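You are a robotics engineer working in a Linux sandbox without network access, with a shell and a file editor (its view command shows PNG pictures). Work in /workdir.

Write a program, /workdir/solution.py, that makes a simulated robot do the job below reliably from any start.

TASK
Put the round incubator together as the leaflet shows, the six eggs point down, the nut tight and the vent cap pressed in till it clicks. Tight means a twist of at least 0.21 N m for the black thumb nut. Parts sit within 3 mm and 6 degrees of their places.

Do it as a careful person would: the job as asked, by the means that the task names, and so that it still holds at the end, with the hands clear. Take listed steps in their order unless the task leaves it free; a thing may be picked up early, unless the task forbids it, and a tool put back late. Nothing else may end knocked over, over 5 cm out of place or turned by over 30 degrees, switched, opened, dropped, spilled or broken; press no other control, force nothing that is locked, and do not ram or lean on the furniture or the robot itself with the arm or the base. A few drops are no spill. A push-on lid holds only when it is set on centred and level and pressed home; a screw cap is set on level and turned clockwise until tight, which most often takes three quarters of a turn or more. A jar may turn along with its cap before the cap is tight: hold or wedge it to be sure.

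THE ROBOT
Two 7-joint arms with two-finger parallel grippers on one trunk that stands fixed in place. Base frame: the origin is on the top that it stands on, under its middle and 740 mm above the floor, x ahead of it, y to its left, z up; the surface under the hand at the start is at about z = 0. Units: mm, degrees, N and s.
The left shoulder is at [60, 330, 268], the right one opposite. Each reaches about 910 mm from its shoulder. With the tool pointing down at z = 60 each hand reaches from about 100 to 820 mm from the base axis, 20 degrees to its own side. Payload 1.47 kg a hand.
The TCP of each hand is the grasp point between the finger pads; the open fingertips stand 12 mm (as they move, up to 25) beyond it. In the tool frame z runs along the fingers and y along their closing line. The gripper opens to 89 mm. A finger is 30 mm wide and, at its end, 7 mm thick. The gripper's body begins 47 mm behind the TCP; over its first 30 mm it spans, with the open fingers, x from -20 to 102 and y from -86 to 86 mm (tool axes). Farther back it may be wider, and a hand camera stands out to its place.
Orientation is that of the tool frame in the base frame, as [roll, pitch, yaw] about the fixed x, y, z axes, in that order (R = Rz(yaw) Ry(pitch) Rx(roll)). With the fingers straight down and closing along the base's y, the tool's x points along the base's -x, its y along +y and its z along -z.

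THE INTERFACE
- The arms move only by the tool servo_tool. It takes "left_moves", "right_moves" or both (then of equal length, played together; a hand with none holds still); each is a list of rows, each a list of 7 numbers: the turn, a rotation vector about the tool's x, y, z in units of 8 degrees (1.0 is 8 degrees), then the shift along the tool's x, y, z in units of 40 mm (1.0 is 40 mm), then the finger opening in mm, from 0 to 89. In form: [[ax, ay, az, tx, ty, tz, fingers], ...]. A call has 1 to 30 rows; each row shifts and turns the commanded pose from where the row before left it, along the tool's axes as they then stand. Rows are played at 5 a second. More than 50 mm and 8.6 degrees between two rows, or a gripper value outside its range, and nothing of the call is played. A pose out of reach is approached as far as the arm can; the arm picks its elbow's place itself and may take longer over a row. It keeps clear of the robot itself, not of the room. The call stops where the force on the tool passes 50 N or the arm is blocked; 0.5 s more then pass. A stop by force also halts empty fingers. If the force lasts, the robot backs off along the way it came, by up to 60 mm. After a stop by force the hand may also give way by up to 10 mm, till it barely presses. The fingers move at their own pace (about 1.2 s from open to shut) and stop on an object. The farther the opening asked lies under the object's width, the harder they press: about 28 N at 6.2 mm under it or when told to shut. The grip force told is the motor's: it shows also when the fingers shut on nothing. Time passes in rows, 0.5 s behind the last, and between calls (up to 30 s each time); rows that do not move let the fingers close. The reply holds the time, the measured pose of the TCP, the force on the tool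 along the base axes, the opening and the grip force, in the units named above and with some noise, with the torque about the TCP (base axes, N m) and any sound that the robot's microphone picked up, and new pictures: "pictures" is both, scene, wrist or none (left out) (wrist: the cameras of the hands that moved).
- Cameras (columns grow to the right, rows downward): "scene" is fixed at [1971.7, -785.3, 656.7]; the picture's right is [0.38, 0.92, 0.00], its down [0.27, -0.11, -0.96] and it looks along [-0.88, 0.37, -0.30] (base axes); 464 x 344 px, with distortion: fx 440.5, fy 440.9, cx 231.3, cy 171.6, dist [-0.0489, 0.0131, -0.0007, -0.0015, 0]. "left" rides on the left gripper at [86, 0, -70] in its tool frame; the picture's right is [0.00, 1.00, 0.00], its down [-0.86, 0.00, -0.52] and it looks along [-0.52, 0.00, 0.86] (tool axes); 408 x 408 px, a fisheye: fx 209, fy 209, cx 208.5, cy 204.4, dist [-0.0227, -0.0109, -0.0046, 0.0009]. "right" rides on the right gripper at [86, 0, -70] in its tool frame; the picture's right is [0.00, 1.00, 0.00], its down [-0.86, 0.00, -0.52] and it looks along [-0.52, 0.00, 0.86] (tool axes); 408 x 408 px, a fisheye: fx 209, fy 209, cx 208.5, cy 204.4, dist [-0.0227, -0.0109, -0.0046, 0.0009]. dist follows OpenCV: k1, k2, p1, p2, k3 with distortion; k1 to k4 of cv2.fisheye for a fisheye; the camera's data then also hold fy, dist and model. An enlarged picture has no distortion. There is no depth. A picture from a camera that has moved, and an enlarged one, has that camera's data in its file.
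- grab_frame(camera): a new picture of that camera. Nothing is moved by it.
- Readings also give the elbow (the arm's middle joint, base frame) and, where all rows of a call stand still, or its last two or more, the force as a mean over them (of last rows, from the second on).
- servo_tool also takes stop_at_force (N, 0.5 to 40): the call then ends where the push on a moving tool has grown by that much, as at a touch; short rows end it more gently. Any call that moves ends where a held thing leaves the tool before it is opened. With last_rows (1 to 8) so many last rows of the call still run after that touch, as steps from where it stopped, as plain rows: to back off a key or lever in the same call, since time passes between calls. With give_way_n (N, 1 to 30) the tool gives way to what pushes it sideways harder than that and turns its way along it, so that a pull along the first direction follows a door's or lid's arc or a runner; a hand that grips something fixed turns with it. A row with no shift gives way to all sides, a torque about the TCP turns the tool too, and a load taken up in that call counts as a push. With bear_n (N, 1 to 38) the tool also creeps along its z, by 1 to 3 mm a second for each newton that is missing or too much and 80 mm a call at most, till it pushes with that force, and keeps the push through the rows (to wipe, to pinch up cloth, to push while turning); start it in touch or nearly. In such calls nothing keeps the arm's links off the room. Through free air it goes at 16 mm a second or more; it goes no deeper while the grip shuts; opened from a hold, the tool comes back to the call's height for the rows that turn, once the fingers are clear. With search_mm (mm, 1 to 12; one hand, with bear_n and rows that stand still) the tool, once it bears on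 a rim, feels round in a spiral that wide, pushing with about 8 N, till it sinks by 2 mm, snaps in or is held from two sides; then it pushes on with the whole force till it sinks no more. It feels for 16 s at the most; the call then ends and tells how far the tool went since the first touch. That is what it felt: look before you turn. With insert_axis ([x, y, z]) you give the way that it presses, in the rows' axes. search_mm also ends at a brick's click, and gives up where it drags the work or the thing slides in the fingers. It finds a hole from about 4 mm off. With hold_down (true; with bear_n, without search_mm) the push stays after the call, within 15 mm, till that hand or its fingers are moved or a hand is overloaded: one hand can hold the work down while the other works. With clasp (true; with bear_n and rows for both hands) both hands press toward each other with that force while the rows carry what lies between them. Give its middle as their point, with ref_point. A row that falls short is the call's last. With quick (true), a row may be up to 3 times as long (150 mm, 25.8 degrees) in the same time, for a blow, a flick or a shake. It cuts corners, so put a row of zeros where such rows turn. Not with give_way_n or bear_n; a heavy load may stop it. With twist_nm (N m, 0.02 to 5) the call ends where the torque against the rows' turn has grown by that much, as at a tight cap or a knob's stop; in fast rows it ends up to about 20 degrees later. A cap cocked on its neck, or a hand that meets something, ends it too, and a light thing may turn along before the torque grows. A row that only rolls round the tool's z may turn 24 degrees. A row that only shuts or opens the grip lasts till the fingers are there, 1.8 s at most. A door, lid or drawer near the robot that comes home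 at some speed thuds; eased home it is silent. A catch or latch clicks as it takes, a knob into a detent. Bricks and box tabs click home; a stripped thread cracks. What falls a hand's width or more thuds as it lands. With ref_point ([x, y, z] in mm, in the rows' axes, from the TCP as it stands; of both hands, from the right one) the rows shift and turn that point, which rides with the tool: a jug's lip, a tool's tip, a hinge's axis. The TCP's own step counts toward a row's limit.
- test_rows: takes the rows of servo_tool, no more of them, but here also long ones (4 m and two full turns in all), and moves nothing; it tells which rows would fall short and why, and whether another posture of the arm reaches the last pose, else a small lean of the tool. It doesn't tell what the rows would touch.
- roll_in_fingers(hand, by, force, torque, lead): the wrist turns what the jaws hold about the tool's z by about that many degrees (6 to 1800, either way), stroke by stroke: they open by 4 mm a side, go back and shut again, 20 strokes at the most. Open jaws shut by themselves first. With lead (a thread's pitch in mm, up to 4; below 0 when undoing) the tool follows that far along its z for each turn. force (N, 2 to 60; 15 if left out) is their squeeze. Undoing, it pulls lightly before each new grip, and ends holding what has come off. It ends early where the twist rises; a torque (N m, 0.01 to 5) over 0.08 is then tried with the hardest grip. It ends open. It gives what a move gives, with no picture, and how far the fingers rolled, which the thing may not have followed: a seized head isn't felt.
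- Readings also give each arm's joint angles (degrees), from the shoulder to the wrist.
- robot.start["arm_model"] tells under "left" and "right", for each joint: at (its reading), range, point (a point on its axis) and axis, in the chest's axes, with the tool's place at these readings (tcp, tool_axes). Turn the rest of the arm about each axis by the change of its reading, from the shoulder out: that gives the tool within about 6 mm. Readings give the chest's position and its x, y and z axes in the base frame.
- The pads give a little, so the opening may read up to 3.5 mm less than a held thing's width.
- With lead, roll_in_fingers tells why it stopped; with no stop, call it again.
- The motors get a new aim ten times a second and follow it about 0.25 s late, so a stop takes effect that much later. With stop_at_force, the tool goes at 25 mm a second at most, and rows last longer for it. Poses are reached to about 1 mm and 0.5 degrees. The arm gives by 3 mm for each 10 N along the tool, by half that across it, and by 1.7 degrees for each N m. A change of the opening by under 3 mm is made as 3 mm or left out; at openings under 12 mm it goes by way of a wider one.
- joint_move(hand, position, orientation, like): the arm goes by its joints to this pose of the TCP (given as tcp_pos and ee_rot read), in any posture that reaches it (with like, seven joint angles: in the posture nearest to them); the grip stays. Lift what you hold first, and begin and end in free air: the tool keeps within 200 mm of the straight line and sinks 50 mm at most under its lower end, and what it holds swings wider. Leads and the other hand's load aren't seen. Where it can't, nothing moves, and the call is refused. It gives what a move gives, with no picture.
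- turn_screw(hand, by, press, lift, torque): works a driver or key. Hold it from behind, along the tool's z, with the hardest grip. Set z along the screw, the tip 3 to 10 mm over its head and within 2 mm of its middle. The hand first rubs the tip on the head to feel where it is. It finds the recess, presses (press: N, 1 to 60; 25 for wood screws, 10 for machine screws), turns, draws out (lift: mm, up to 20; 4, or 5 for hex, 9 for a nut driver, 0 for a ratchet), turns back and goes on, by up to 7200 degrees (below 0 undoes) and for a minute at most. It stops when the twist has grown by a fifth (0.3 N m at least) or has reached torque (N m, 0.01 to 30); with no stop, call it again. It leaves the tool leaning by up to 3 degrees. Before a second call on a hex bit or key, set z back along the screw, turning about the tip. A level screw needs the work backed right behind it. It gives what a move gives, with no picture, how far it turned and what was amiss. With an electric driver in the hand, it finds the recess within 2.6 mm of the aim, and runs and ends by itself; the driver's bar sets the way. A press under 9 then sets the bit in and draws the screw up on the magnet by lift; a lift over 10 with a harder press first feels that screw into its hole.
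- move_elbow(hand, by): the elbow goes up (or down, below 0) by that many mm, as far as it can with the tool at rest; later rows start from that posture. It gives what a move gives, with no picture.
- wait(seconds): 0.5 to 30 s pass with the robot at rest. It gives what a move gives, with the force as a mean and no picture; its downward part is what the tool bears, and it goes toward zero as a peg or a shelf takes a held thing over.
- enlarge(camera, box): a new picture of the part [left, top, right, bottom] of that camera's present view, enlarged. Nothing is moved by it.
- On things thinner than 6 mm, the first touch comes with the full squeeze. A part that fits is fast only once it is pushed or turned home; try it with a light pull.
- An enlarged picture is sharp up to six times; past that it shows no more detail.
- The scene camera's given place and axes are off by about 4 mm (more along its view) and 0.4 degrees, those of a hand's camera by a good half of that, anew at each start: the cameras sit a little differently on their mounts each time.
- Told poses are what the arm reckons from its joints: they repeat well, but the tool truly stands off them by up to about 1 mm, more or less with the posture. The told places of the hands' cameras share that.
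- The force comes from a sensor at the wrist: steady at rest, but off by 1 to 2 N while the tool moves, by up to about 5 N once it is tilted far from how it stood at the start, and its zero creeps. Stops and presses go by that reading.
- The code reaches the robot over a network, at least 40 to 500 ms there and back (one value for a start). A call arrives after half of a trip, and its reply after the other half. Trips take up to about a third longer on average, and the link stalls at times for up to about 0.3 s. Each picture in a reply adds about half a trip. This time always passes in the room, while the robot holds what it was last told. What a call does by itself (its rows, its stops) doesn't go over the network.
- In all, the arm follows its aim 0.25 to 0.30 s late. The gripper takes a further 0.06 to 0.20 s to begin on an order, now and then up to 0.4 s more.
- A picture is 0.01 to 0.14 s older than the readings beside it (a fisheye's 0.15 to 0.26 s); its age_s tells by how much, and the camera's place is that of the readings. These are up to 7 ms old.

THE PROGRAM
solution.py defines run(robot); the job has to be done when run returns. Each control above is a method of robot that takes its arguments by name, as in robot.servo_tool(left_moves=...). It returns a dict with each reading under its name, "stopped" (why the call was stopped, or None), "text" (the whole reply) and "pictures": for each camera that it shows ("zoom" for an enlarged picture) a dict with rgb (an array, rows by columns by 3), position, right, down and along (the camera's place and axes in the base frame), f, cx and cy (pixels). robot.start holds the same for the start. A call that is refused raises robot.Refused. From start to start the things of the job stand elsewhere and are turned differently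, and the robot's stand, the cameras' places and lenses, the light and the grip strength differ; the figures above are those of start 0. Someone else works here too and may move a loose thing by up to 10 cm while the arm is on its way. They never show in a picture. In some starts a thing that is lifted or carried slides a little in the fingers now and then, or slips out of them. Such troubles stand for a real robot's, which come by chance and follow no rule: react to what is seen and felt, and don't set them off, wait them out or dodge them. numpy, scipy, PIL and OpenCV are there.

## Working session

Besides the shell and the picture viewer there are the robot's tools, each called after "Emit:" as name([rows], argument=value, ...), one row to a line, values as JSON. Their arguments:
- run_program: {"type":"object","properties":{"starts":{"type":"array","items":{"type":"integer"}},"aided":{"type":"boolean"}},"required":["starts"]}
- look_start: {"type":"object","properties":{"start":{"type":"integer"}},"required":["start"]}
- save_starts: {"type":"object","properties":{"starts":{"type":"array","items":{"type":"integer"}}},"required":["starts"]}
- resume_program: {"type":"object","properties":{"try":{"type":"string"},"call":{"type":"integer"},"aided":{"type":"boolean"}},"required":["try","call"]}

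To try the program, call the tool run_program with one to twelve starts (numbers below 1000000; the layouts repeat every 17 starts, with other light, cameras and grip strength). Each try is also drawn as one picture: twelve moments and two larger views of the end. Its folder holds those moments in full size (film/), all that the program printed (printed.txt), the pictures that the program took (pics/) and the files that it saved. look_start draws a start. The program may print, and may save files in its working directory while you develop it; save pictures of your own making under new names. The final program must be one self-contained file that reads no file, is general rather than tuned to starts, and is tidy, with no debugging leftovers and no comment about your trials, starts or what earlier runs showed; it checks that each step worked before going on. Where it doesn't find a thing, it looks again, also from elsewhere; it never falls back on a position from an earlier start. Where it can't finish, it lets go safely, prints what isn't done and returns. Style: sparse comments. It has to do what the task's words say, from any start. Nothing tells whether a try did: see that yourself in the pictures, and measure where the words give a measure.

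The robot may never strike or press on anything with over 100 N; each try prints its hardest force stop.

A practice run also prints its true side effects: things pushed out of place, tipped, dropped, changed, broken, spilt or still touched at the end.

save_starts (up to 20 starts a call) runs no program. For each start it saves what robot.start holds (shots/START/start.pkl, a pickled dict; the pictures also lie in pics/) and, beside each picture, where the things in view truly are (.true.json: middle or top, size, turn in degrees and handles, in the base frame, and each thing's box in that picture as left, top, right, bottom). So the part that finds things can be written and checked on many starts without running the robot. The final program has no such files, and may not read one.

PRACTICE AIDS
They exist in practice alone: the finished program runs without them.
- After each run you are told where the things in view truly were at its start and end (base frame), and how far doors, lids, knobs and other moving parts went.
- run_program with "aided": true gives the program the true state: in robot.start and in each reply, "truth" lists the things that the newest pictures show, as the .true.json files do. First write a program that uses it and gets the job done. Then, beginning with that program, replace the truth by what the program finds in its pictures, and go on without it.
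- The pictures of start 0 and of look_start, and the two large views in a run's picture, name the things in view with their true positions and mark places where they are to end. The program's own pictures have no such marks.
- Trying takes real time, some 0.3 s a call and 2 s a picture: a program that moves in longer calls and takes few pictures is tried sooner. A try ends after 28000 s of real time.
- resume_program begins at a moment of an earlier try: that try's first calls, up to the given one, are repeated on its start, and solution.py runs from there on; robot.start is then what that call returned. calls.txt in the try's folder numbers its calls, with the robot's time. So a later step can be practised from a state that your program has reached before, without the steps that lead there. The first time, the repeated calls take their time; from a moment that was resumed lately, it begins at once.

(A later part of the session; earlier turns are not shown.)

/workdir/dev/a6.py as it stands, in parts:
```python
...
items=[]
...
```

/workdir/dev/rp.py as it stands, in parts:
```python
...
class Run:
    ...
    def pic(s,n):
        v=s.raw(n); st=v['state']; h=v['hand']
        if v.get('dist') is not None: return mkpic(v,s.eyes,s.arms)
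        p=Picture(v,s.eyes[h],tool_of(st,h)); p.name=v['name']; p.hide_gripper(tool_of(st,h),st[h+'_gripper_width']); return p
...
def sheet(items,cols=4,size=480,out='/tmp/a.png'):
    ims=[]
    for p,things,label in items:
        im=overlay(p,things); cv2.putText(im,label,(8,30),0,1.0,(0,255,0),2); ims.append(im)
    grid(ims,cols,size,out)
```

```bash
cd /workdir; sed -n 290,530p src/90_job.py; cat dev/dbg.py; cat dev/x.py dev/cfg.py dev/e23.py dev/rp.py
```

```text
            self.check_hold()
            path = path[low[-1]:]
        return way_over_rim(rig.arms[hand], self.bench.obstacles(hand, egg), rig.joints(hand), self.bench.base.pose,
                            egg, rig.tool(hand), path[-1]) or path

    def deliver(self, plan):
        rig, bench, thing, hand = self.rig, self.bench, plan.thing, plan.hand
        path = plan.path
        for _ in range(5):
            seat = inverse(bench.base.pose) @ plan.goal
            if thing.name == "egg" and plan.final and not bench.on_base(thing):
                path = self.come_to_rim(path)
            rig.go(hand, *path, stride=30)
            self.check_hold()
            if plan.final:
                self.check_guide(hand, thing, plan.goal)
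            goal = bench.base.pose @ seat if plan.final else plan.goal
            if differ(plan.goal @ plan.grasp, goal @ inverse(self.held), 6, 6):
                plan = bench.plan_onward(hand, thing, AIMS if plan.final else AIMS[1:])
                path = plan.path
                continue
            plan.goal, path = goal, [rig.tool(hand)]
            self.lower(goal, thing.kind.lead if plan.final else 1)
            if self.height_over(goal) < (SEATED if plan.final else 7):
                break
            path.insert(0, upward(rig.tool(hand), path[0][2, 3] - rig.tool(hand)[2, 3]))
        else:
            raise Trouble(f"the {thing.name} did not go in")
        self.let_go()
        thing.pose, thing.refused = shift(*(thing.pose - goal)[:2, 3]) @ goal, []
        rig.go(hand, upward(rig.tool(hand), BACK_OFF))
        if plan.final:
            found = self.measure(hand, thing, lean=5)
            if norm(apply(found, thing.kind.middle) - thing.middle) > 4 or tilt_of(found) > 15:
                raise Missing(hand, thing)
            if tilt_of(found) > ASKEW:
                thing.pose = found
            else:
                thing.seat, self.base_seen, self.searches = seat, False, 0

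    @contextmanager
    def braced(self):
        """Reports what goes wrong inside, and notes what has to be looked for."""
        try:
            yield
        except Trouble as trouble:
            print(trouble)
            if isinstance(trouble, Missing):
                self.missed[trouble.thing] = trouble.hand

    def unload(self):
        """Sets down what is still held; by feel, and an egg on the spot, if it is not clear how it sits in the fingers."""
        (hand, thing), rig = self.load, self.rig
        thing.pose = rig.tool(hand) @ self.held
        if rig.gripping(hand):
            with self.braced():
                plan = self.bench.plan_onward(hand, thing, AIMS[1:])
                try:
                    self.check_hold()
                except Trouble:
                    if thing.name != "egg":
                        rig.go(hand, *upward(np.array(plan.path), thing.kind.extent - 20), stop_at_force=8)
                else:
                    self.deliver(plan)
        if self.load:
            if rig.gripping(hand):
                rig.move(hand, upward(rig.tool(hand), -rig.tool(hand)[2, 3]), stride=5, stop_at_force=8)
            thing.pose, self.missed[thing] = rig.tool(hand) @ self.held, hand
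            self.let_go()

    def recover(self):
        if self.load:
            self.unload()
        while self.missed:
            thing, hand = self.missed.popitem()
            if thing in self.bench.things:
                self.find_again(hand, thing)

    def move_stand(self, home=None):
        """Lifts the leaflet's stand home, or else aside."""
        rig, stand = self.rig, self.bench.stand
        plan = plan_stand_move(self.bench, self.bench.stand_places(home))
        if not plan:
            raise Trouble("no way to move the leaflet's stand was found")
        hand, grip, end = plan.hand, stand.pose @ plan.grasp, plan.goal @ plan.grasp
        self.approach(hand, backward(grip, BACK_OFF), plan.entry, STAND_OPENING, [grip, *plan.path, end])
        if self.stand_home is None:
            self.stand_home = levelled(stand.pose)
        if not rig.move(hand, grip, stride=5, stop_at_force=3)["stopped"] and 0.5 < rig.grip(hand, 0) < 8:
            with self.braced():
                rig.go(hand, *plan.path, stride=8, twirl=2)
            rig.move(hand, upward(rig.tool(hand), -40), stride=3, stop_at_force=3)
        rig.grip(hand, STAND_OPENING)
        stand.pose = rig.tool(hand) @ inverse(plan.grasp)
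        rig.move(hand, backward(rig.tool(hand), BACK_OFF))
        self.bench.take_stock(self.survey())

    # The steps

    def free_parts(self):
        """Lifts the leaflet's stand aside if it rests on something; gives whether that is not needed."""
        if not self.bench.stand or not 2.8 < tilt_of(self.bench.stand.pose) < 20:
            return True
        self.move_stand()
        return False

    def restore_stand(self):
        if not self.bench.stand:
            self.bench.take_stock(self.survey())
        elif differ(self.bench.stand.pose, self.stand_home, 35, 15):
            self.move_stand(self.stand_home)
        else:
            return True
        return False

    def mount(self, name):
        """Makes one move towards having all parts of a kind in their places; gives whether they are."""
        bench = self.bench
        if plan := bench.plan([thing for thing in bench.named(name) if thing.seat is None]):
            if self.take(plan):
                self.deliver(plan)
        elif len(bench.mounted(name)) < COUNTS[name]:
            self.searches += 1
            bench.take_stock(self.survey())
            fallen = Thing(name, bench.base.pose)
            if len(bench.named(name)) < COUNTS[name] and self.search_base(fallen, HANDS[0]):
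                bench.things.append(fallen)
            elif self.searches == 2 and bench.stand and tilt_of(bench.stand.pose) < 20:
                self.move_stand()
        return len(bench.mounted(name)) == COUNTS[name]

    def hover_over(self, thing, height, opening):
        """Brings the handier hand upright over a mounted thing; gives it and its pose at a height in that thing's frame."""
        choices = []
        for (hand, arm), side in product(self.rig.arms.items(), (-30, 0, -60, 30, -90, 60)):
            tool = shift(*apply(thing.pose, (0, 0, height))) @ pointing_down(bearing(thing.pose[:3, 3] - arm.shoulder) + side)
            choices.append((strain(arm, tool[None])[0] + 2 * (hand in self.parked), hand, tool))
        for _, hand, tool in sorted(choices, key=lambda choice: choice[0]):
            approach = way_in(self.rig.arms[hand], self.bench.obstacles(hand), tool, opening)
            if approach:
                self.approach(hand, upward(tool, 45), approach[1], opening, [tool])
                thing.pose = self.measure(hand, thing)
                return hand, shift(*apply(thing.pose, (0, 0, height))) @ pose(tool[:3, :3])
        raise Trouble(f"no hand can get over the {thing.name}")

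    def twist_firmly(self, hand):
        """Turns what is between the fingers on, bearing down so that the base stays; gives the largest twist."""
        rig = self.rig
        rest, torques = rig.read(hand, "wrist_force"), [rig.read(hand, "ft_torque")[2]]
        rig.grip(hand, 0)
        for down, angle in [(2, 0)] * 2 + [(0, 0)] * 2 + [(0, 3)] * 21:
            rig.creep(hand, np.r_[0.12 * (rig.read(hand, "wrist_force") - rest)[:2], -down], angle)
            torques.append(rig.read(hand, "ft_torque")[2])
            twist = np.convolve(torques, (0.5, 0.5), "valid").max() - np.mean(torques[:5])
            if twist > TIGHT + 0.06:
                break
        return twist

    def tighten(self, name):
        rig, (nut,) = self.rig, self.bench.mounted(name)
        height, opening = NUT_HOME + 5 - nut.seat[2, 3] + fingertip(nut.kind.width), nut.kind.width + 12
        hand, grip = self.hover_over(nut, height, opening)
        self.missed[nut] = hand
        if rig.move(hand, grip, stride=5, stop_at_force=5)["stopped"]:
            raise Trouble("the fingers did not get around the nut")
        for _ in range(10):
            reply = rig.call("roll_in_fingers", hand=hand, by=360, force=20, torque=0.1, lead=NUT_LEAD)
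            nut.seat = shift(z=max(nut.seat[2, 3] - NUT_LEAD * reply.get("fingers rolled", 0) / 360, NUT_HOME + 2))
            rig.go(hand, shift(*grip[:3, 3]) @ pointing_down(heading_of(rig.tool(hand)) + 40), within=1.5)
            if reply["stopped"]:
                break
        tight = self.twist_firmly(hand) > TIGHT and nut.seat[2, 3] < NUT_HOME + 3
        rig.grip(hand, opening)
        rig.go(hand, upward(rig.tool(hand), BACK_OFF))
        if tight:
            nut.seat = shift(z=NUT_HOME)
        return tight

    def press_home(self, name):
        rig, (cap,) = self.rig, self.bench.mounted(name)
        hand, top = self.hover_over(cap, 26 + fingertip(0), 0)
        rig.go(hand, upward(top, 12), within=0.6)
        rest = rig.read(hand, "wrist_force")
        rig.move(hand, upward(top, -5), stride=3, stop_at_force=4)
        heard = None
        for _ in range(14):
            force = rig.read(hand, "wrist_force") - rest
            if heard or force[2] > 44:
                break
            heard = rig.creep(hand, np.r_[0.12 * force[:2], -2.5]).get("heard")
        rig.move(hand, upward(rig.tool(hand), 80))
        if not heard:
            raise Trouble("the cap did not click")
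        return True

    def persist(self, tries, action, *arguments):
        """Repeats an action until it is done, and recovers from what goes wrong on the way."""
        for _ in range(tries):
            with self.braced():
                self.recover()
                if action(*arguments):
                    return True
            if self.searches > 3:
                break
        return False

    def assemble(self):
        """Takes the leaflet's steps in order; gives those that are not done."""
        steps = [("find the base", 3, self.get_bearings),
                 ("free the parts under the leaflet's stand", 4, self.free_parts),
                 ("put the pots in", 30, self.mount, "pot"),
                 ("put the carousel on", 15, self.mount, "carousel"),
                 ("put the nut on", 20, self.mount, "nut"),
                 ("tighten the nut", 6, self.tighten, "nut"),
                 ("put the eggs in", 50, self.mount, "egg"),
                 ("put the dome on", 15, self.mount, "dome"),
                 ("put the cap in", 20, self.mount, "cap"),
                 ("press the cap home", 3, self.press_home, "cap")]
        while steps and self.persist(*steps[0][1:]):
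            steps.pop(0)
        self.searches = 0
        if self.stand_home is not None and not self.persist(4, self.restore_stand):
            steps.append(("put the leaflet's stand back",))
        return [step[0] for step in steps]


def run(robot):
    job = Job(robot)
    undone = job.assemble()
    with job.braced():
        if job.load:
            job.unload()
        job.make_room()
    print("Not done: " + "; ".join(undone) if undone else "The incubator is put together.")


# ---- practice-only logging
import pickle as _pk, time as _time, traceback as _tb
np.set_printoptions(precision=2, suppress=True, linewidth=220, legacy='1.25')
_LOG = open('log.txt', 'w'); _S = dict(n=0, truth={}, t=0, pic=0)
def _log(*a): print(f"{_S['t']:6.1f} #{_S['n']}", *a, file=_LOG, flush=True)
def _ps(m): return f"{m[:3,3].round(1)} tilt {tilt_of(m):.1f} yaw {bearing(m[:,0]):.1f}"
def _wrap(cls, name, after):
    old = getattr(cls, name)
    def new(self, *a, **k):
        try: r = old(self, *a, **k)
        except Trouble as e:
            if not hasattr(e, 'logged'): _log('!!', name, e)
            e.logged = 1; raise
        after(self, r, *a, **k); return r
    setattr(cls, name, new)
def _call(self, r, control, **k):
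    _S['n'] += 1; _S['t'] = r.get('t', _S['t'])
    if r.get('stopped') or r.get('heard'): _log('   ', control, {x: y for x, y in k.items() if 'moves' not in x}, 'stopped:', str(r.get('stopped')).split('; the commanded')[0].replace('the force on the tool changed by as much as was asked', 'touch'), 'heard:', r.get('heard'))
    if 'fall short' in r.get('text', ''): _log('    test', r['text'][:200])
    for cam, p in (r.get('pictures') or {}).items():
        _S['pic'] += 1
        d = dict(p, hand=k.get('camera'), name=f"{_S['n']:04d}", state={x: y for x, y in self.readings.items() if x not in ('pictures', 'text', 'arm_model')})
        _pk.dump(d, open(f"p{_S['n']:04d}.pkl", 'wb'))
    for t in r.get('truth') or ():
        seen = _S['truth'].setdefault(t['name'], [])
        key = (np.array(t['centre']), t['tilt'])
        if not any(norm(key[0] - c) < 2.5 and abs(key[1] - a) < 2 for c, a in seen):
            if _S['pic'] > 12: _log('      truth', t['name'], t['centre'], 'tilt', t['tilt'], 'yaw', t['yaw'])
            seen.append(key)
_wrap(Rig, 'call', _call)
_fit = fit
def fit(thing, pictures, *a, **k):
    m = _fit(thing, pictures, *a, **k); _S['met'] = m; _S.setdefault('mets', []).append(m); return m
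_examine = Bench.examine
def _ex(s, thing, pictures):
    before = thing.pose; m = _examine(s, thing, pictures)
    if len(pictures) < 7: _log('  examine', len(pictures), thing.name, round(m, 2), _ps(thing.pose), 'moved', (thing.pose - before)[:3, 3])
    return m
Bench.examine = _ex
_any = match_any_way
def match_any_way(thing, pictures):
    before = thing.middle; m = _any(thing, pictures); _log('  any_way', thing.name, round(m, 2), 'from', before, 'middle', thing.middle, _ps(thing.pose)); return m
_wrap(Bench, 'book', lambda s, r, t: _log('  book', t.name, t.seat is not None))
_wrap(Bench, 'find_base', lambda s, r, *a: _log('  find_base', r, _ps(s.base.pose)))
_wrap(Bench, 'find_on_table', lambda s, r, t, *a: _log('  find_on_table', t.name, r, _ps(t.pose)))
def _fob(s, t, pictures):
    _pk.dump(dict(name=t.name, pose=t.pose, things=[(x.name, x.pose, x.seat) for x in s.things]), open(f"b{_S['n']:04d}.pkl", 'wb'))
    r = _fob0(s, t, pictures); _log('  find_on_base', t.name, r, _ps(t.pose)); return r
_fob0 = Bench.find_on_base; Bench.find_on_base = _fob
_wrap(Bench, 'take_stock', lambda s, r, *a: _log('stock', [(t.name, t.pose[:2, 3].round().tolist(), round(tilt_of(t.pose))) for t in s.things], s.stand and _ps(s.stand.pose)))
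_wrap(Bench, 'plan', lambda s, p, *a: _log('!! no plan', [(t.name, t.middle) for t in a[0]]) if not p else _log('PLAN', p.thing.name, p.hand, _ps(p.thing.pose), 'lean', round(float(lean_of(p.thing.pose @ p.grasp))), 'heading', round(heading_of(p.thing.pose @ p.grasp)), '->', _ps(p.goal), 'final' if p.final else 'relay'))
_wrap(Job, 'calibrate', lambda s, r, h: _log('calibrate', h, np.array(_S['mets'][-3:]), s.rig.eyes[h].mount, _ps(s.bench.base.pose)))
_wrap(Job, 'take', lambda s, r, p: _log('  take', r, s.rig.width(p.hand), s.rig.read(p.hand, 'grip_force')))
_me = Job.measure
def _measure(s, hand, thing, *a, **k):
    _S['mets'] = []
    try: r = _me(s, hand, thing, *a, **k)
    except Trouble: _log('  measure FAILED', thing.name, np.array(_S['mets'])); raise
    _log('  measure', thing.name, np.array(_S['mets']), _ps(r), 'moved', (r - thing.pose)[:3, 3]); return r
Job.measure = _measure
_hold = Job.check_hold
def _check_hold(s):
    hand, thing = s.load; before = s.held; _S['mets'] = []
    try: _hold(s)
    finally: _log('  hold', np.array(_S['mets']), np.r_[apply(s.held, thing.kind.middle) - apply(before, thing.kind.middle), rotation_vector(s.held @ inverse(before))], 'width', s.rig.width(hand))
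Job.check_hold = _check_hold
_wrap(Job, 'lower', lambda s, r, g, *a: _log('  lower', (s.rig.tool(s.load[0]) @ s.held - g)[:3, 3], s.rig.read(s.load[0], 'wrist_force')))
#_wrap(Job, 'feel_in', lambda s, r, g, *a: _log('  feel_in', (s.rig.tool(s.load[0]) @ s.held - g)[:3, 3], s.rig.read(s.load[0], 'wrist_force')))
_wrap(Job, 'tighten', lambda s, r, *a: _log('  tighten', r))
_wrap(Job, 'press_home', lambda s, r, *a: _log('  pressed'))
_wrap(Job, 'find_again', lambda s, r, h, t: _log('  find_again', t.name, _ps(t.pose)))
_psm = plan_stand_move
def plan_stand_move(b, g):
    p = _psm(b, g); _log('STAND', len(g), _ps(b.stand.pose), p and (p.hand, p.grasp[:3, 3], round(float(lean_of(b.stand.pose @ p.grasp))), _ps(p.goal))); return p
_wrap(Job, 'move_stand', lambda *a: 0)
_wrap(Job, 'mount', lambda *a: 0)
_wrap(Job, 'recover', lambda *a: 0)
_wrap(Bench, 'plan_onward', lambda s, p, *a: _log('  ONWARD', _ps(p.goal), 'final' if p.final else 'relay'))
_cu = Job.close_up
def _close_up(s, hand, thing, *a):
    p = _cu(s, hand, thing, *a)
    _pk.dump(dict(name=thing.name, pose=thing.pose, why='/'.join(f.name for f in _tb.extract_stack()[-6:-1] if f.name[0] != '_' and f.name != 'new'), things=[(t.name, t.pose, t.seat) for t in s.bench.things], mount=s.rig.eyes[hand].mount, stand=s.bench.stand and s.bench.stand.pose), open(f"c{_S['n']:04d}.pkl", 'wb'))
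    return p
Job.close_up = _close_up
_run = run
def run(robot):
    _pk.dump(dict(robot.start), open('start.pkl', 'wb'))
    t0 = _time.time()
    try: _run(robot)
    except Exception: _log(_tb.format_exc()); print(_tb.format_exc()[-300:])
    _log('END real', round(_time.time() - t0))
_wrap(Bench, 'refine', lambda s, r, *a: _log('refined', [(t.name, t.pose[:2, 3].round().tolist(), round(tilt_of(t.pose))) for t in s.things], s.stand and _ps(s.stand.pose)))

_wrap(Job, 'twist_firmly', lambda s, r, *a: (_log('  twist', r), print('twist', round(r, 2))))

import pickle as _pk, re
np.set_printoptions(precision=1, suppress=True, linewidth=220, legacy='1.25')
def resumed(robot, run):
    st=_pk.load(open(f'/workdir/runs/{run}/start.pkl','rb'))
    robot.start={**st,**robot.start,'pictures':st['pictures']}
    rig=Rig(robot); rig.lenses={h:Lens(st['pictures'][h],rig.eyes[h],pose(Rotation.from_euler('xyz',st[h+'_ee_rot'],degrees=True).as_matrix(),st[h+'_tcp_pos'])) for h in HANDS}
    return rig
import glob as _glob
def _tool(st,h): return pose(Rotation.from_euler('xyz',st[h+'_ee_rot'],degrees=True).as_matrix(),st[h+'_tcp_pos'])
def resumed_job(robot, run, n):
    d=f'/workdir/runs/{run}'; st=_pk.load(open(d+'/start.pkl','rb'))
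    robot.start={**st,**robot.start,'pictures':st['pictures']}
    job=Job(robot); rig=job.rig; log=open(d+'/log.txt').read()
    rig.lenses={h:Lens(st['pictures'][h],rig.eyes[h],_tool(st,h)) for h in HANDS}
    for h,m in re.findall(r'calibrate (\w+) \[[^\]]*\] \[([^\]]*)\]',log): rig.eyes[h].mount=np.array(m.split(),float)
    P=[]
    for f in sorted(_glob.glob(d+'/p[0-9]*.pkl'))[:12]:
        v=_pk.load(open(f,'rb')); s=v['state']; h=v['hand']; p=Picture(v,rig.eyes[h],_tool(s,h)); p.hide_solids(MAST)
        for g,arm in rig.arms.items():
            p.hide_gripper(_tool(s,g),s[g+'_gripper_width']); p.hide_balls(arm.link_balls(np.array(s[g+'_joint angles']))[7*(g==h):]); p.hide_solids(arm.column)
        p.learn_cast(); P.append(p)
    b=job.bench; b.table=Table(P)
    c=_pk.load(open([f for f in sorted(_glob.glob(d+'/c[0-9]*.pkl')) if int(f[-8:-4])<=n][-1],'rb'))
    b.things=[Thing(*x) for x in c['things']]
    b.stand=Thing('stand',c['stand']) if c.get('stand') is not None else find_stand(P,b.table)
    for h in HANDS: rig.opening[h]=min(89,rig.width(h))
    return job
RUN='054_start171'; N0=375; TIGHTENED=True; BOOK=()

def run(robot):
    job=resumed_job(robot,RUN,N0); b=job.bench
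    for name in SEATS:
        for t in b.named(name):
            if t.seat is None and b.on_base(t) and name in BOOK: b.book(t)
    Job.get_bearings=Job.free_parts=lambda s:True
    if TIGHTENED:
        Job.tighten=lambda s,n:True; b.mounted('nut')[0].seat=shift(z=76); b.follow(b.base)
    print(job.assemble()); job.make_room()
"""replay helpers for runs with dbg logging"""
from pics import *
import re,sys
class Run:
    def __init__(s,d):
        s.d=d if d.startswith('/') else '/workdir/runs/'+d
        s.start=pickle.load(open(s.d+'/start.pkl','rb')); s.arms={h:Arm(s.start['arm_model'][h],s.start) for h in HANDS}
        s.eyes={h:Eye() for h in('left','right','scene')}; s.log=open(s.d+'/log.txt').read()
        for h,m in re.findall(r'calibrate (\w+) \[[^\]]*\] \[([^\]]*)\]',s.log): s.eyes[h].mount=np.array(m.split(),float)
        s.nums=sorted(int(f[-8:-4]) for f in glob.glob(s.d+'/p[0-9]*.pkl'))
        for n in s.nums[:12]:
            p=s.pic(n)
            if p.wide: p.learn_cast()
    def raw(s,n): return pickle.load(open(f'{s.d}/p{n:04d}.pkl','rb'))
    def pic(s,n):
        v=s.raw(n); st=v['state']; h=v['hand']
        if v.get('dist') is not None: return mkpic(v,s.eyes,s.arms)
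        p=Picture(v,s.eyes[h],tool_of(st,h)); p.name=v['name']; p.hide_gripper(tool_of(st,h),st[h+'_gripper_width']); return p
    def truth(s,n,name=None): return [t for t in s.raw(n)['state'].get('truth',[]) if name is None or name in t['name']]
def ctx(R,n):
    c=pickle.load(open(f'{R.d}/c{n:04d}.pkl','rb')); c['things']=[Thing(a,b,s) for a,b,s in c['things']]; return c
def cases(R):
    out=[]
    for f in sorted(glob.glob(R.d+'/c[0-9]*.pkl')):
        n=int(f[-8:-4]); c=ctx(R,n); c['n']=n; out.append(c)
    return out
NAMES={v:k for k,v in SHORT.items()}
def true_thing(R,n,name,near):
    L=[t for t in R.truth(n) if t['name']==NAMES[name]]
    if not L: return None
    t=min(L,key=lambda t:norm(np.array(t['centre'])-near[:3,3])); c=np.array(t['centre'],float)
    h={'pot':12.5,'egg':27.2,'carousel':17,'nut':9,'dome':47.5,'cap':13,'base':46}[name]
    if name=='base': return Thing(name,shift(*(c[:2]-polar(8,t['yaw']-90)[:2]))@turn(z=t['yaw']-90)),t
    return Thing(name,shift(*c)@turn(z=t['yaw'])@shift(z=-h)),t
def sheet(items,cols=4,size=480,out='/tmp/a.png'):
    ims=[]
    for p,things,label in items:
        im=overlay(p,things); cv2.putText(im,label,(8,30),0,1.0,(0,255,0),2); ims.append(im)
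    grid(ims,cols,size,out)
```

```bash
cd /workdir; cat dev/a6.py dev/a16.py dev/pics.py dev/t8.py dev/t30.py dev/ed.py; grep -n "" runs/062_start195/log.txt | sed -n '60,140p' | cut -c1-220
```

```text
from rp import *
items=[]
def cpic(R,c):
    p=R.pic(c['n']); p.eye=Eye(c['mount'],p.eye.casts); t=min([x for x in c['things'] if x.name==c['name']],key=lambda x:norm(x.pose[:3,3]-c['pose'][:3,3]))
    b=Bench(None); b.things=c['things']; t.pose=c['pose']; p.blockers=b.blockers(t); return p,t
if __name__=='__main__':
  for d,ns in (('020_start0',(101,139,192,200,215,224,246,283,311,320,430,437)),):
    R=Run(d)
    for n in ns:
        if n==101: p=R.pic(102); t=Thing('base',shift(369.2,-61.8)@turn(z=-90.3)); c=dict(name='base',why='cal')
        else: c=ctx(R,n); c['n']=n; p,t=cpic(R,c)
        m=fit(t,[p],freedoms(2,2,1,yaw=1),(3,2,1.5,1,.7))
        items.append((p,[t],f"{d[-1]} {n} {c['name']} {m:.2f}"))
  sheet(items,4,500)
from a6 import *
R=Run('062_start195'); items=[]
for n in [n for n in R.nums if 180<=n<=262]:
    p=R.pic(n)
    if not p.wide: items.append((p,[],f"{n}"))
sheet(items[:12],4,440)
from lib import *
from data import *
def tool_of(st,h): return pose(Rotation.from_euler('xyz',st[h+'_ee_rot'],degrees=True).as_matrix(),st[h+'_tcp_pos'])
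def mkpic(v,eyes,arms):
    st=v['state']; h=v['hand']
    p=Picture(v,eyes[h],np.eye(4) if h=='scene' else tool_of(st,h)); p.name=v['name']
    for g in HANDS:
        p.hide_gripper(tool_of(st,g),st[g+'_gripper_width'])
        p.hide_balls(arms[g].link_balls(np.array(st[g+'_joint angles']))[0 if g!=h else 5:])
        for x,y,_,r,b,t,_ in arms[g].column: p.hide(np.vstack([polar(r,np.arange(0,360,30),z)+(x,y,0) for z in(b,t)]))
    for x,y,_,r,b,t,_ in MAST: p.hide(np.vstack([polar(r,np.arange(0,360,30),z)+(x,y,0) for z in(b,t)]))
    return p
def load(s,pat='sv_*'):
    st=pickle.load(open(RUNS[s]+'/start.pkl','rb')); arms={h:Arm(st['arm_model'][h],st) for h in HANDS}
    eyes={h:Eye() for h in('left','right','scene')}
    P=[mkpic(v,eyes,arms) for v in views(s,'sv_*')]
    for p in P: p.learn_cast()
    return (P if pat=='sv_*' else [mkpic(v,eyes,arms) for v in views(s,pat)]),eyes
COL=dict(wood=(30,70,120),pale=(220,220,220),black=(255,0,255),blue=(255,80,0),teal=(120,140,0),orange=(0,150,255),red=(0,0,255),egg=(255,255,0))
def labels(p):
    im=np.full(p.image.shape,90,np.uint8)
    for k,c in COL.items(): im[p.share(k)>.5]=c
    im[p.clear==0]=p.image[p.clear==0][:,::-1]*.6
    return im
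def grid(ims,cols,size,out):
    ims=[cv2.resize(i,(size,size),interpolation=cv2.INTER_AREA) for i in ims]
    while len(ims)%cols: ims.append(ims[0]*0)
    cv2.imwrite(out,np.vstack([np.hstack(ims[i:i+cols]) for i in range(0,len(ims),cols)]))
def overlay(p,things,k=2):
    im=cv2.resize(p.data['rgb'][...,::-1],None,fx=k,fy=k,interpolation=cv2.INTER_CUBIC)
    for t in things:
        for u in p.project(apply(t.pose,marks_of(t,p)[:,:3])):
            u=(u+.5)*k-.5
            if abs(u).max()<3000: cv2.circle(im,(int(u[0]*16),int(u[1]*16)),24,(255,0,255),-1,cv2.LINE_AA,4)
    return im
from pics import *
import time,sys
from t2 import true_things
class FakeRig:
    def __init__(s,st): s.arms={h:Arm(st['arm_model'][h],st) for h in HANDS}
def bench_of(s):
    P,e=load(s); T=true_things(s); st=pickle.load(open(RUNS[s]+'/start.pkl','rb'))
    P=[p for p in P if p.name!='sv_scene' and p.name[-1] not in '01']
    b=Bench(FakeRig(st)); b.table=Table(P); b.stand=find_stand(P,b.table)
    for k,L in T.items():
        for t in L:
            if k=='leaflet': continue
            c=np.array(t['centre'],float)
            if k=='base': p=shift(*(c[:2]-polar(8,t['yaw']-90)[:2]))@turn(z=t['yaw']-90)
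            elif t['tilt']>5: p=shift(*c)@turn(z={1:135,12:60}.get(s,0))@turn(y=t['tilt'])@shift(z=-27.5)
            else: p=shift(*c[:2],max(0,t['foot_top_z'][0]))@turn(z=t['yaw'])
            b.things.append(Thing(k,p))
    return b
if __name__=='__main__':
  for s in map(int,sys.argv[1:]):
    b=bench_of(s); line=f'{s}: '; t0=time.time()
    for k in SEATS:
        n=0
        while (loose:=[t for t in b.named(k) if t.seat is None]) and n<12:
            n+=1; t1=time.time()
            p=b.plan(loose)
            if not p:
                line+=f'[FAIL {k} {[t.pose[:2,3].round() for t in loose]} {time.time()-t1:.0f}s] '
                for t in loose: b.things.remove(t)
                break
            t=p.thing; tool=t.pose@p.grasp
            line+=f"{k[:3]}{p.hand[0].upper()}{np.sign(tool[2,0])*lean_of(tool):.0f}{'' if p.final else '>'+str(p.goal[:2,3].round())}{'(%ds)'%(time.time()-t1) if time.time()-t1>2 else ''} "
            t.pose=p.goal
            if p.final: t.seat=inverse(b.base.pose)@p.goal
    print(line,round(time.time()-t0))
# survey regression: scores of true and false candidates
from rp import *
import time,os
class FR: pass
def truths(R,ns):
    L=[]
    for n in ns[::-1]:
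        for t in R.truth(n):
            if t['name'] in SHORT and not any(u['name']==t['name'] and norm(np.subtract(u['centre'],t['centre']))<15 for u in L): L.append(t)
    return L
for d in sys.argv[1:]:
    d=os.path.basename(d.rstrip('/'))
    try: R=Run(d)
    except Exception as e: print(d,'skip',e); continue
    if len(R.nums)<12: continue
    P=[R.pic(n) for n in R.nums[:12]]
    if not all(p.wide for p in P): continue
    for e in R.eyes.values(): e.mount=np.zeros(6)
    TR=truths(R,R.nums[:12])
    if not TR: continue
    b=Bench(None); rec=[]
    import lib
    _sp,_ma=lib.spots,lib.match
    def spots(name,*a,**k):
        r=_sp(name,*a,**k); rec.append([name,r,[]]); return r
    def match(t,*a,**k):
        m=_ma(t,*a,**k); rec[-1][2].append((m,t.pose[:2,3].copy())); return m
    lib.spots,lib.match=spots,match; t0=time.time(); b.take_stock(P); dt=time.time()-t0; lib.spots,lib.match=_sp,_ma
    out=[]
    for name,r,ms in rec:
        good,bad=[],[]
        for (sc,pl),(m,p) in zip(r,ms):
            ok=any(SHORT[t['name']]==name and norm(p-t['centre'][:2])<16 for t in TR)
            (good if ok else bad).append((sc+m,sc,m))
        good.sort(reverse=True); good=good[:COUNTS[name]]
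        s=f"{name[:3]} {len(good)}"+('!!' if len(good)<COUNTS[name] else '')
        if good: s+=' %.2f+%.2f'%min(good)[1:]
        if bad: s+=' / %.2f+%.2f'%max(bad)[1:]+('!!' if good and max(bad)[0]>min(good)[0]-.2 else '')
        out.append(s)
    print(d,f'{dt:.0f}s',' | '.join(out),flush=True)
def sub(f,a,b,n=1):
    f='/workdir/'+(f if '/' in f else 'src/'+f); s=open(f).read(); assert s.count(a)>=1,(f,a); open(f,'w').write(s.replace(a,b) if n==0 else s.replace(a,b,n))
def cut(f,a,b,new):
    f='/workdir/'+(f if '/' in f else 'src/'+f); s=open(f).read(); i=s.index(a); j=s.index(b,i) if b else len(s); open(f,'w').write(s[:i]+new+s[j:])
60: 266.2 #158   lower [ 0.74 -0.23 -0.2 ] [-0.5 -0.7  0.5]
61: 268.6 #161   measure carousel [0.92 0.92] [402.5  19.   42. ] tilt 0.2 yaw -34.3 moved [-0.31 -0.16  0.  ]
62: 268.6 #161 PLAN nut left [ 69.7 196.5   0. ] tilt 0.0 yaw 0.0 lean 36 heading -75 -> [200. 120.   0.] tilt 0.0 yaw 0.0 relay
63: 279.7 #167   examine 1 nut 0.9 [ 69.7 196.6   0. ] tilt 0.0 yaw 0.0 moved [-0.06  0.07  0.  ]
64: 283.9 #170   measure nut [0.87 0.87] [ 69.5 197.7  -0. ] tilt 0.0 yaw 0.0 moved [-0.14  1.07 -0.  ]
65: 285.9 #171   take True 30.8 16.6
66: 287.6 #172     servo_tool {} stopped: stopped in row 6 (left hand): the held thing left the tool heard: None
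67: 287.6 #172       truth black thumb nut [108.0, 194.0, 13.0] tilt 47 yaw -79.0
68: 287.6 #172 !! mount the left hand did not get through: stopped in row 6 (left hand): the held thing left the tool; the commanded pose is now the measured one
69: 296.4 #178   examine 1 nut 0.73 [108.9 195.1   0. ] tilt 0.0 yaw 0.0 moved [ 0. -0.  0.]
70: 296.4 #178   find_on_table nut True [108.9 195.1   0. ] tilt 0.0 yaw 0.0
71: 296.4 #178   find_again nut [108.9 195.1   0. ] tilt 0.0 yaw 0.0
72: 296.4 #178 PLAN nut left [108.9 195.1   0. ] tilt 0.0 yaw 0.0 lean 36 heading -75 -> [200. 120.   0.] tilt 0.0 yaw 0.0 relay
73: 301.7 #182   examine 1 nut 0.48 [103.2 184.7  15.2] tilt 89.5 yaw -33.3 moved [ -5.68 -10.45  15.21]
74: 301.7 #182 !! take the nut is not where it was expected
75: 309.7 #187   examine 1 nut 0.69 [108.9 194.9   0. ] tilt 0.0 yaw 0.0 moved [-0.03 -0.    0.  ]
76: 309.7 #187   find_on_table nut True [108.9 194.9   0. ] tilt 0.0 yaw 0.0
77: 309.7 #187   find_again nut [108.9 194.9   0. ] tilt 0.0 yaw 0.0
78: 309.7 #187 PLAN nut left [108.9 194.9   0. ] tilt 0.0 yaw 0.0 lean 36 heading -30 -> [200. 120.   0.] tilt 0.0 yaw -30.0 relay
79: 314.8 #191   examine 1 nut 0.65 [116.4 184.1  15.4] tilt 90.5 yaw 30.9 moved [  7.46 -10.73  15.38]
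80: 314.8 #191   examine 1 nut 0.65 [116.4 184.1  15.4] tilt 90.5 yaw 30.9 moved [ 0.01 -0.   -0.  ]
81: 314.8 #191   book nut False
82: 314.8 #191   take False 48.4 0.0
83: 314.8 #191 PLAN nut left [116.4 184.1  15.4] tilt 90.5 yaw 30.9 lean 30 heading -59 -> [207.7 104.6  15.4] tilt 90.5 yaw 120.9 relay
84: 318.5 #194   examine 2 nut 0.57 [117.5 185.   15.2] tilt 89.6 yaw 38.0 moved [ 1.12  0.91 -0.14]
85: 323.4 #197   measure nut [0.53 0.53] [116.5 186.6  15.2] tilt 89.6 yaw 38.0 moved [-0.99  1.58  0.  ]
86: 325.4 #198   take True 32.5 19.3
87: 329.1 #199       truth black thumb nut [199.0, 97.0, 44.0] tilt 49 yaw 6.0
88: 329.1 #200   hold [0.58 0.47 0.47] [ 0.5   0.07 -0.29 -0.    0.01  0.  ] width 31.6
89: 332.2 #202       truth black thumb nut [199.0, 96.0, 18.0] tilt 49 yaw 5.0
90: 336.6 #206     servo_tool {'stop_at_force': 4.5} stopped: stopped in row 4 (left hand): touch heard: None
91: 336.6 #206       truth black thumb nut [199.0, 96.0, 14.0] tilt 50 yaw 5.0
92: 336.6 #206   lower [ 0.41 -0.11  0.09] [-1.8  1.7  1. ]
93: 337.8 #207       truth black thumb nut [200.0, 95.0, 13.0] tilt 47 yaw 6.0
94: 339.0 #208 PLAN nut left [208.1 104.5  15.4] tilt 90.5 yaw 120.9 lean 30 heading 31 -> [402.1  19.4  82. ] tilt 0.0 yaw 130.7 final
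95: 347.4 #213   examine 1 nut 0.42 [201.4 110.6  15.4] tilt 90.6 yaw 170.4 moved [-6.78  6.04  0.02]
96: 347.4 #213 !! take the nut is not where it was expected
97: 355.3 #218   examine 1 nut 0.7 [202.8 111.8  15.2] tilt 89.6 yaw -16.1 moved [ 3.37 12.2  15.24]
98: 355.3 #218   find_on_table nut True [202.8 111.8  15.2] tilt 89.6 yaw -16.1
99: 355.3 #218   find_again nut [202.8 111.8  15.2] tilt 89.6 yaw -16.1
100: 355.3 #218 PLAN nut left [202.8 111.8  15.2] tilt 89.6 yaw -16.1 lean 30 heading -106 -> [402.1  19.4  82. ] tilt 0.0 yaw -19.3 final
101: 365.1 #222   examine 1 nut 0.53 [205.  102.5  15.3] tilt 89.7 yaw -91.6 moved [ 2.23 -9.35  0.01]
102: 379.4 #236   examine 4 nut 0.45 [199.7  98.5   0. ] tilt 0.0 yaw -91.6 moved [ -5.31  -3.99 -15.26]
103: 379.4 #236 !! take the nut is not where it was expected
104: 386.8 #240   examine 1 nut 0.71 [198.6 100.    0. ] tilt 0.0 yaw 0.0 moved [-0.  0.  0.]
105: 386.8 #240   find_on_table nut True [198.6 100.    0. ] tilt 0.0 yaw 0.0
106: 386.8 #240   find_again nut [198.6 100.    0. ] tilt 0.0 yaw 0.0
107: 386.8 #240 PLAN nut left [198.6 100.    0. ] tilt 0.0 yaw 0.0 lean 0 heading -60 -> [402.1  19.4  82. ] tilt 0.0 yaw 10.7 final
108: 395.5 #244   examine 1 nut 0.47 [198.  101.7  18. ] tilt 180.0 yaw 0.0 moved [-0.64  1.77 18.  ]
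109: 395.5 #244 !! take the nut is not where it was expected
110: 402.1 #248   examine 1 nut 0.62 [200.4  97.1   0. ] tilt 0.0 yaw 0.0 moved [ 0.01 -0.08  0.  ]
111: 402.1 #248   find_on_table nut True [200.4  97.1   0. ] tilt 0.0 yaw 0.0
112: 402.1 #248   find_again nut [200.4  97.1   0. ] tilt 0.0 yaw 0.0
113: 402.1 #248 PLAN nut left [200.4  97.1   0. ] tilt 0.0 yaw 0.0 lean 0 heading -15 -> [402.1  19.4  82. ] tilt 0.0 yaw -19.3 final
114: 408.1 #252   examine 1 nut 0.43 [201.6 109.9  15.1] tilt 89.0 yaw -9.3 moved [ 1.27 12.79 15.14]
115: 408.1 #252 !! take the nut is not where it was expected
116: 414.9 #256   examine 1 nut 0.65 [199.8  97.6   0. ] tilt 0.0 yaw 0.0 moved [ 0.05 -0.05  0.  ]
117: 414.9 #256   find_on_table nut True [199.8  97.6   0. ] tilt 0.0 yaw 0.0
118: 414.9 #256   find_again nut [199.8  97.6   0. ] tilt 0.0 yaw 0.0
119: 414.9 #256 PLAN nut right [199.8  97.6   0. ] tilt 0.0 yaw 0.0 lean 0 heading 75 -> [402.1  19.4  82. ] tilt 0.0 yaw -19.3 final
120: 425.6 #261   examine 1 nut 0.53 [201.  107.8  15.4] tilt 90.6 yaw -5.9 moved [ 1.16 10.21 15.4 ]
121: 446.7 #279   examine 4 nut 0.4 [199.5  95.7   0. ] tilt 0.0 yaw -5.9 moved [ -1.46 -12.08 -15.4 ]
122: 446.7 #279 !! take the nut is not where it was expected
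123: 453.9 #283   examine 1 nut 0.71 [197.8  93.7   0. ] tilt 0.0 yaw 0.0 moved [ 0.02 -0.    0.  ]
124: 453.9 #283   find_on_table nut True [197.8  93.7   0. ] tilt 0.0 yaw 0.0
125: 453.9 #283   find_again nut [197.8  93.7   0. ] tilt 0.0 yaw 0.0
126: 453.9 #283 PLAN nut left [197.8  93.7   0. ] tilt 0.0 yaw 0.0 lean 0 heading -60 -> [402.1  19.4  82. ] tilt 0.0 yaw 10.7 final
127: 463.7 #288   examine 1 nut 0.54 [200.8  86.2  15.3] tilt 89.8 yaw 3.1 moved [ 2.98 -7.46 15.26]
128: 475.6 #300   examine 4 nut 0.43 [199.5  98.9   0. ] tilt 0.0 yaw 3.1 moved [ -1.27  12.67 -15.26]
129: 475.6 #300 !! take the nut is not where it was expected
130: 483.1 #304   examine 1 nut 0.72 [198.9  99.3   0. ] tilt 0.0 yaw 0.0 moved [-0.01  0.01  0.  ]
131: 483.1 #304   find_on_table nut True [198.9  99.3   0. ] tilt 0.0 yaw 0.0
132: 483.1 #304   find_again nut [198.9  99.3   0. ] tilt 0.0 yaw 0.0
133: 483.1 #304 PLAN nut left [198.9  99.3   0. ] tilt 0.0 yaw 0.0 lean 0 heading -60 -> [402.1  19.4  82. ] tilt 0.0 yaw 10.7 final
134: 490.2 #308   examine 1 nut 0.51 [201.1  86.1  15.3] tilt 89.8 yaw 5.8 moved [  2.19 -13.17  15.28]
135: 502.0 #320   examine 4 nut 0.43 [199.6  98.8   0. ] tilt 0.0 yaw 5.8 moved [ -1.53  12.7  -15.28]
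136: 502.0 #320 !! take the nut is not where it was expected
137: 509.1 #324   examine 1 nut 0.71 [198.5  98.8   0. ] tilt 0.0 yaw 0.0 moved [0.01 0.02 0.  ]
138: 509.1 #324   find_on_table nut True [198.5  98.8   0. ] tilt 0.0 yaw 0.0
139: 509.1 #324   find_again nut [198.5  98.8   0. ] tilt 0.0 yaw 0.0
140: 509.1 #324 PLAN nut left [198.5  98.8   0. ] tilt 0.0 yaw 0.0 lean 0 heading -60 -> [402.1  19.4  82. ] tilt 0.0 yaw 10.7 final
```

```bash
cd /workdir; grep -n "PLAN dome" runs/062_start197/log.txt | head; awk '/PLAN dome/{f=1} f' runs/062_start197/log.txt | head -70 | cut -c1-220; cat runs/062_start197/printed.txt | head -40
```

```text
196: 937.2 #419 PLAN dome right [248.  -88.7   0. ] tilt 0.0 yaw 0.0 lean 0 heading 45 -> [494.6  49.   48. ] tilt 0.0 yaw 0.1 final
208: 997.0 #451 PLAN dome left [366.6 -61.1  28.8] tilt 18.3 yaw -3.0 lean 8 heading -122 -> [494.6  49.   48. ] tilt 0.0 yaw 90.1 final
216:1096.5 #512 PLAN dome right [352.  -74.4   0. ] tilt 0.0 yaw 0.0 lean 0 heading 45 -> [494.6  49.   48. ] tilt 0.0 yaw 0.1 final
225:1139.6 #533 PLAN dome left [368.8 -59.6  27.5] tilt 19.5 yaw -3.4 lean 8 heading 43 -> [494.6  49.   48. ] tilt 0.0 yaw -74.9 final
231:1165.3 #543 PLAN dome right [343.9 -79.6   0. ] tilt 0.0 yaw 0.0 lean 0 heading 45 -> [494.6  49.   48. ] tilt 0.0 yaw 0.1 final
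237:1186.3 #552 PLAN dome left [341.9 -80.8   0. ] tilt 0.0 yaw 0.0 lean 0 heading -60 -> [494.6  49.   48. ] tilt 0.0 yaw 15.1 final
243:1205.1 #561 PLAN dome right [344.5 -72.5   0. ] tilt 0.0 yaw 0.0 lean 0 heading 45 -> [494.6  49.   48. ] tilt 0.0 yaw 0.1 final
260:1406.2 #688 PLAN dome right [354.7 -70.3  18.5] tilt 7.4 yaw -0.5 lean 7 heading 45 -> [494.6  49.   48. ] tilt 0.0 yaw 0.1 final
268:1449.4 #711 PLAN dome left [368.4 -61.   26.9] tilt 18.8 yaw -3.1 lean 7 heading 43 -> [494.6  49.   48. ] tilt 0.0 yaw -74.9 final
281:1629.1 #824 PLAN dome right [353.2 -69.2  18.1] tilt 7.8 yaw -0.5 lean 8 heading 45 -> [494.6  49.   48. ] tilt 0.0 yaw 0.1 final
 937.2 #419 PLAN dome right [248.  -88.7   0. ] tilt 0.0 yaw 0.0 lean 0 heading 45 -> [494.6  49.   48. ] tilt 0.0 yaw 0.1 final
 952.7 #425   examine 1 dome 0.93 [247.1 -90.1   0. ] tilt 0.0 yaw 0.0 moved [-0.92 -1.32  0.  ]
 958.0 #428   measure dome [0.88 0.88] [247.1 -90.3   0. ] tilt 0.0 yaw 0.0 moved [-0.05 -0.19  0.  ]
 960.9 #429   take True 46.5 22.3
 964.2 #430     servo_tool {} stopped: stopped in row 13 (right hand): the held thing left the tool heard: None
 964.2 #430       truth hatching egg [436.0, 49.0, 73.0] tilt 0 yaw 72.0
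 964.2 #430       truth clear dome [357.0, -69.0, 76.0] tilt 19 yaw 171.0
 964.2 #430 !! mount the right hand did not get through: stopped in row 13 (right hand): the held thing left the tool; the commanded pose is now the measured one
 997.0 #451   any_way dome 0.62 from [344.58 -74.97 103.  ] middle [346.86 -79.09 109.54] [366.6 -61.1  28.8] tilt 18.3 yaw -3.0
 997.0 #451   book dome False
 997.0 #451   find_on_base dome True [366.6 -61.1  28.8] tilt 18.3 yaw -3.0
 997.0 #451   find_again dome [366.6 -61.1  28.8] tilt 18.3 yaw -3.0
 997.0 #451 PLAN dome left [366.6 -61.1  28.8] tilt 18.3 yaw -3.0 lean 8 heading -122 -> [494.6  49.   48. ] tilt 0.0 yaw 90.1 final
1013.9 #457   examine 1 dome 0.16 [358.8 -68.9   0. ] tilt 0.0 yaw -3.0 moved [ -7.85  -7.83 -28.84]
1013.9 #457 !! take the dome is not where it was expected
1021.0 #461   find_on_table dome False [366.6 -61.1  28.8] tilt 18.3 yaw -3.0
1037.4 #474   any_way dome 0.44 from [344.58 -78.97  97.  ] middle [347.5  -78.27 102.63] [354.6 -70.5  18.3] tilt 7.1 yaw -0.4
1037.4 #474   find_on_base dome False [366.6 -61.1  28.8] tilt 18.3 yaw -3.0
1096.5 #512 stock [('base', [495.0, 49.0], 0), ('carousel', [495.0, 49.0], 0), ('pot', [540.0, 23.0], 0), ('pot', [494.0, 101.0], 0), ('pot', [450.0, 23.0], 0), ('egg', [523.0, 99.0], 0), ('egg', [553.0, 49.0], 0), ('egg
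1096.5 #512   find_again dome [366.6 -61.1  28.8] tilt 18.3 yaw -3.0
1096.5 #512 PLAN dome right [352.  -74.4   0. ] tilt 0.0 yaw 0.0 lean 0 heading 45 -> [494.6  49.   48. ] tilt 0.0 yaw 0.1 final
1114.5 #516   examine 1 dome 0.14 [346.1 -78.9   0. ] tilt 0.0 yaw 0.0 moved [-5.88 -4.49  0.  ]
1114.5 #516 !! take the dome is not where it was expected
1122.0 #520   examine 1 dome 0.39 [348.  -76.6   0. ] tilt 0.0 yaw 0.0 moved [-0.  0.  0.]
1122.0 #520   find_on_table dome False [352.  -74.4   0. ] tilt 0.0 yaw 0.0
1139.6 #533   any_way dome 0.56 from [344.58 -74.97 103.  ] middle [347.58 -78.43 107.62] [368.8 -59.6  27.5] tilt 19.5 yaw -3.4
1139.6 #533   book dome False
1139.6 #533   find_on_base dome True [368.8 -59.6  27.5] tilt 19.5 yaw -3.4
1139.6 #533   find_again dome [368.8 -59.6  27.5] tilt 19.5 yaw -3.4
1139.6 #533 PLAN dome left [368.8 -59.6  27.5] tilt 19.5 yaw -3.4 lean 8 heading 43 -> [494.6  49.   48. ] tilt 0.0 yaw -74.9 final
1157.9 #539   examine 1 dome 0.19 [347.6 -80.7   0. ] tilt 0.0 yaw -3.4 moved [-21.22 -21.14 -27.49]
1157.9 #539 !! take the dome is not where it was expected
1165.3 #543   examine 1 dome 0.53 [343.9 -79.6   0. ] tilt 0.0 yaw 0.0 moved [ 0. -0.  0.]
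1165.3 #543   find_on_table dome True [343.9 -79.6   0. ] tilt 0.0 yaw 0.0
1165.3 #543   find_again dome [343.9 -79.6   0. ] tilt 0.0 yaw 0.0
1165.3 #543 PLAN dome right [343.9 -79.6   0. ] tilt 0.0 yaw 0.0 lean 0 heading 45 -> [494.6  49.   48. ] tilt 0.0 yaw 0.1 final
1179.1 #548   examine 1 dome 0.21 [333.8 -84.7   0. ] tilt 0.0 yaw 0.0 moved [-10.07  -5.06   0.  ]
1179.1 #548 !! take the dome is not where it was expected
1186.3 #552   examine 1 dome 0.49 [341.9 -80.8   0. ] tilt 0.0 yaw 0.0 moved [-0.02 -0.    0.  ]
1186.3 #552   find_on_table dome True [341.9 -80.8   0. ] tilt 0.0 yaw 0.0
1186.3 #552   find_again dome [341.9 -80.8   0. ] tilt 0.0 yaw 0.0
1186.3 #552 PLAN dome left [341.9 -80.8   0. ] tilt 0.0 yaw 0.0 lean 0 heading -60 -> [494.6  49.   48. ] tilt 0.0 yaw 15.1 final
1197.8 #557   examine 1 dome 0.19 [344.4 -65.5   0. ] tilt 0.0 yaw 0.0 moved [ 2.49 15.28  0.  ]
1197.8 #557 !! take the dome is not where it was expected
1205.1 #561   examine 1 dome 0.61 [344.5 -72.5   0. ] tilt 0.0 yaw 0.0 moved [ 0. -0.  0.]
1205.1 #561   find_on_table dome True [344.5 -72.5   0. ] tilt 0.0 yaw 0.0
1205.1 #561   find_again dome [344.5 -72.5   0. ] tilt 0.0 yaw 0.0
1205.1 #561 PLAN dome right [344.5 -72.5   0. ] tilt 0.0 yaw 0.0 lean 0 heading 45 -> [494.6  49.   48. ] tilt 0.0 yaw 0.1 final
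1217.9 #566   examine 1 dome 0.17 [346.5 -78.2   0. ] tilt 0.0 yaw 0.0 moved [ 2.03 -5.72  0.  ]
1217.9 #566 !! take the dome is not where it was expected
1225.4 #570   find_on_table dome False [344.5 -72.5   0. ] tilt 0.0 yaw 0.0
1242.9 #583   any_way dome 0.57 from [344.58 -74.97 103.  ] middle [347.38 -78.82 107.13] [372.9 -60.7  28.1] tilt 21.6 yaw -4.0
1242.9 #583   book dome False
1242.9 #583   find_on_base dome True [372.9 -60.7  28.1] tilt 21.6 yaw -4.0
1242.9 #583   find_again dome [372.9 -60.7  28.1] tilt 21.6 yaw -4.0
1242.9 #583 !! no plan [('dome', array([347.38, -78.82, 107.13]))]
1300.3 #622 stock [('base', [495.0, 49.0], 0), ('carousel', [495.0, 49.0], 0), ('pot', [540.0, 23.0], 0), ('pot', [494.0, 101.0], 0), ('pot', [450.0, 23.0], 0), ('egg', [523.0, 99.0], 0), ('egg', [553.0, 49.0], 0), ('egg
1326.2 #636   any_way dome 0.43 from [344.58 -78.97  97.  ] middle [346.99 -78.51 101.82] [353.4 -68.8  17.6] tilt 7.9 yaw -0.5
1326.2 #636   find_on_base dome False [494.6  49.    0. ] tilt 0.0 yaw 90.1
1326.2 #636 !! no plan []
1379.8 #674 stock [('base', [495.0, 49.0], 0), ('carousel', [495.0, 49.0], 0), ('pot', [540.0, 23.0], 0), ('pot', [494.0, 101.0], 0), ('pot', [450.0, 23.0], 0), ('egg', [523.0, 99.0], 0), ('egg', [553.0, 49.0], 0), ('egg
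1406.2 #688   any_way dome 0.45 from [344.58 -78.97  97.  ] middle [347.48 -78.52 102.79] [354.7 -70.3  18.5] tilt 7.4 yaw -0.5
1406.2 #688   book dome False
1406.2 #688   find_on_base dome True [354.7 -70.3  18.5] tilt 7.4 yaw -0.5
1406.2 #688 PLAN dome right [354.7 -70.3  18.5] tilt 7.4 yaw -0.5 lean 7 heading 45 -> [494.6  49.   48. ] tilt 0.0 yaw 0.1 final
1424.5 #694   examine 1 dome 0.25 [342.6 -88.5   0. ] tilt 0.0 yaw -0.5 moved [-12.12 -18.17 -18.5 ]
1424.5 #694 !! take the dome is not where it was expected
1431.8 #698   find_on_table dome False [354.7 -70.3  18.5] tilt 7.4 yaw -0.5
1449.4 #711   any_way dome 0.57 from [344.58 -72.97 103.  ] middle [347.41 -78.6  107.33] [368.4 -61.   26.9] tilt 18.8 yaw -3.1
1449.4 #711   book dome False
the base is not where it was expected
twist 0.4
the right hand did not get through: stopped in row 13 (right hand): the held thing left the tool; the commanded pose is now the measured one
the dome is not where it was expected
the dome is not where it was expected
the dome is not where it was expected
the dome is not where it was expected
the dome is not where it was expected
the dome is not where it was expected
the dome is not where it was expected
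the dome is not where it was expected
the dome is not where it was expected
Not done: put the dome on; put the cap in; press the cap home
```

```bash
cd /workdir/dev; cat lib.py | head -20; cat > a17.py <<'EOF'
from a6 import *
R=Run('062_start195'); items=[]
for n in [182,191,213,222,244,261,167,170]:
    p=R.pic(n); items.append((p,[],f"{n}"))
sheet(items,4,500)
print([n for n in R.nums if 220<=n<=300])
EOF
python a17.py
```

```text
import glob as _g
for _f in sorted(_g.glob('/workdir/src/[1-9]*.py')): exec(compile(open(_f).read(),_f,'exec'))
np.set_printoptions(precision=2,suppress=True,linewidth=200)
[222, 225, 226, 231, 232, 235, 236, 240, 244, 248, 252, 256, 261, 266, 267, 272, 273, 278, 279, 283, 288, 291, 292, 295, 296, 299, 300]
```

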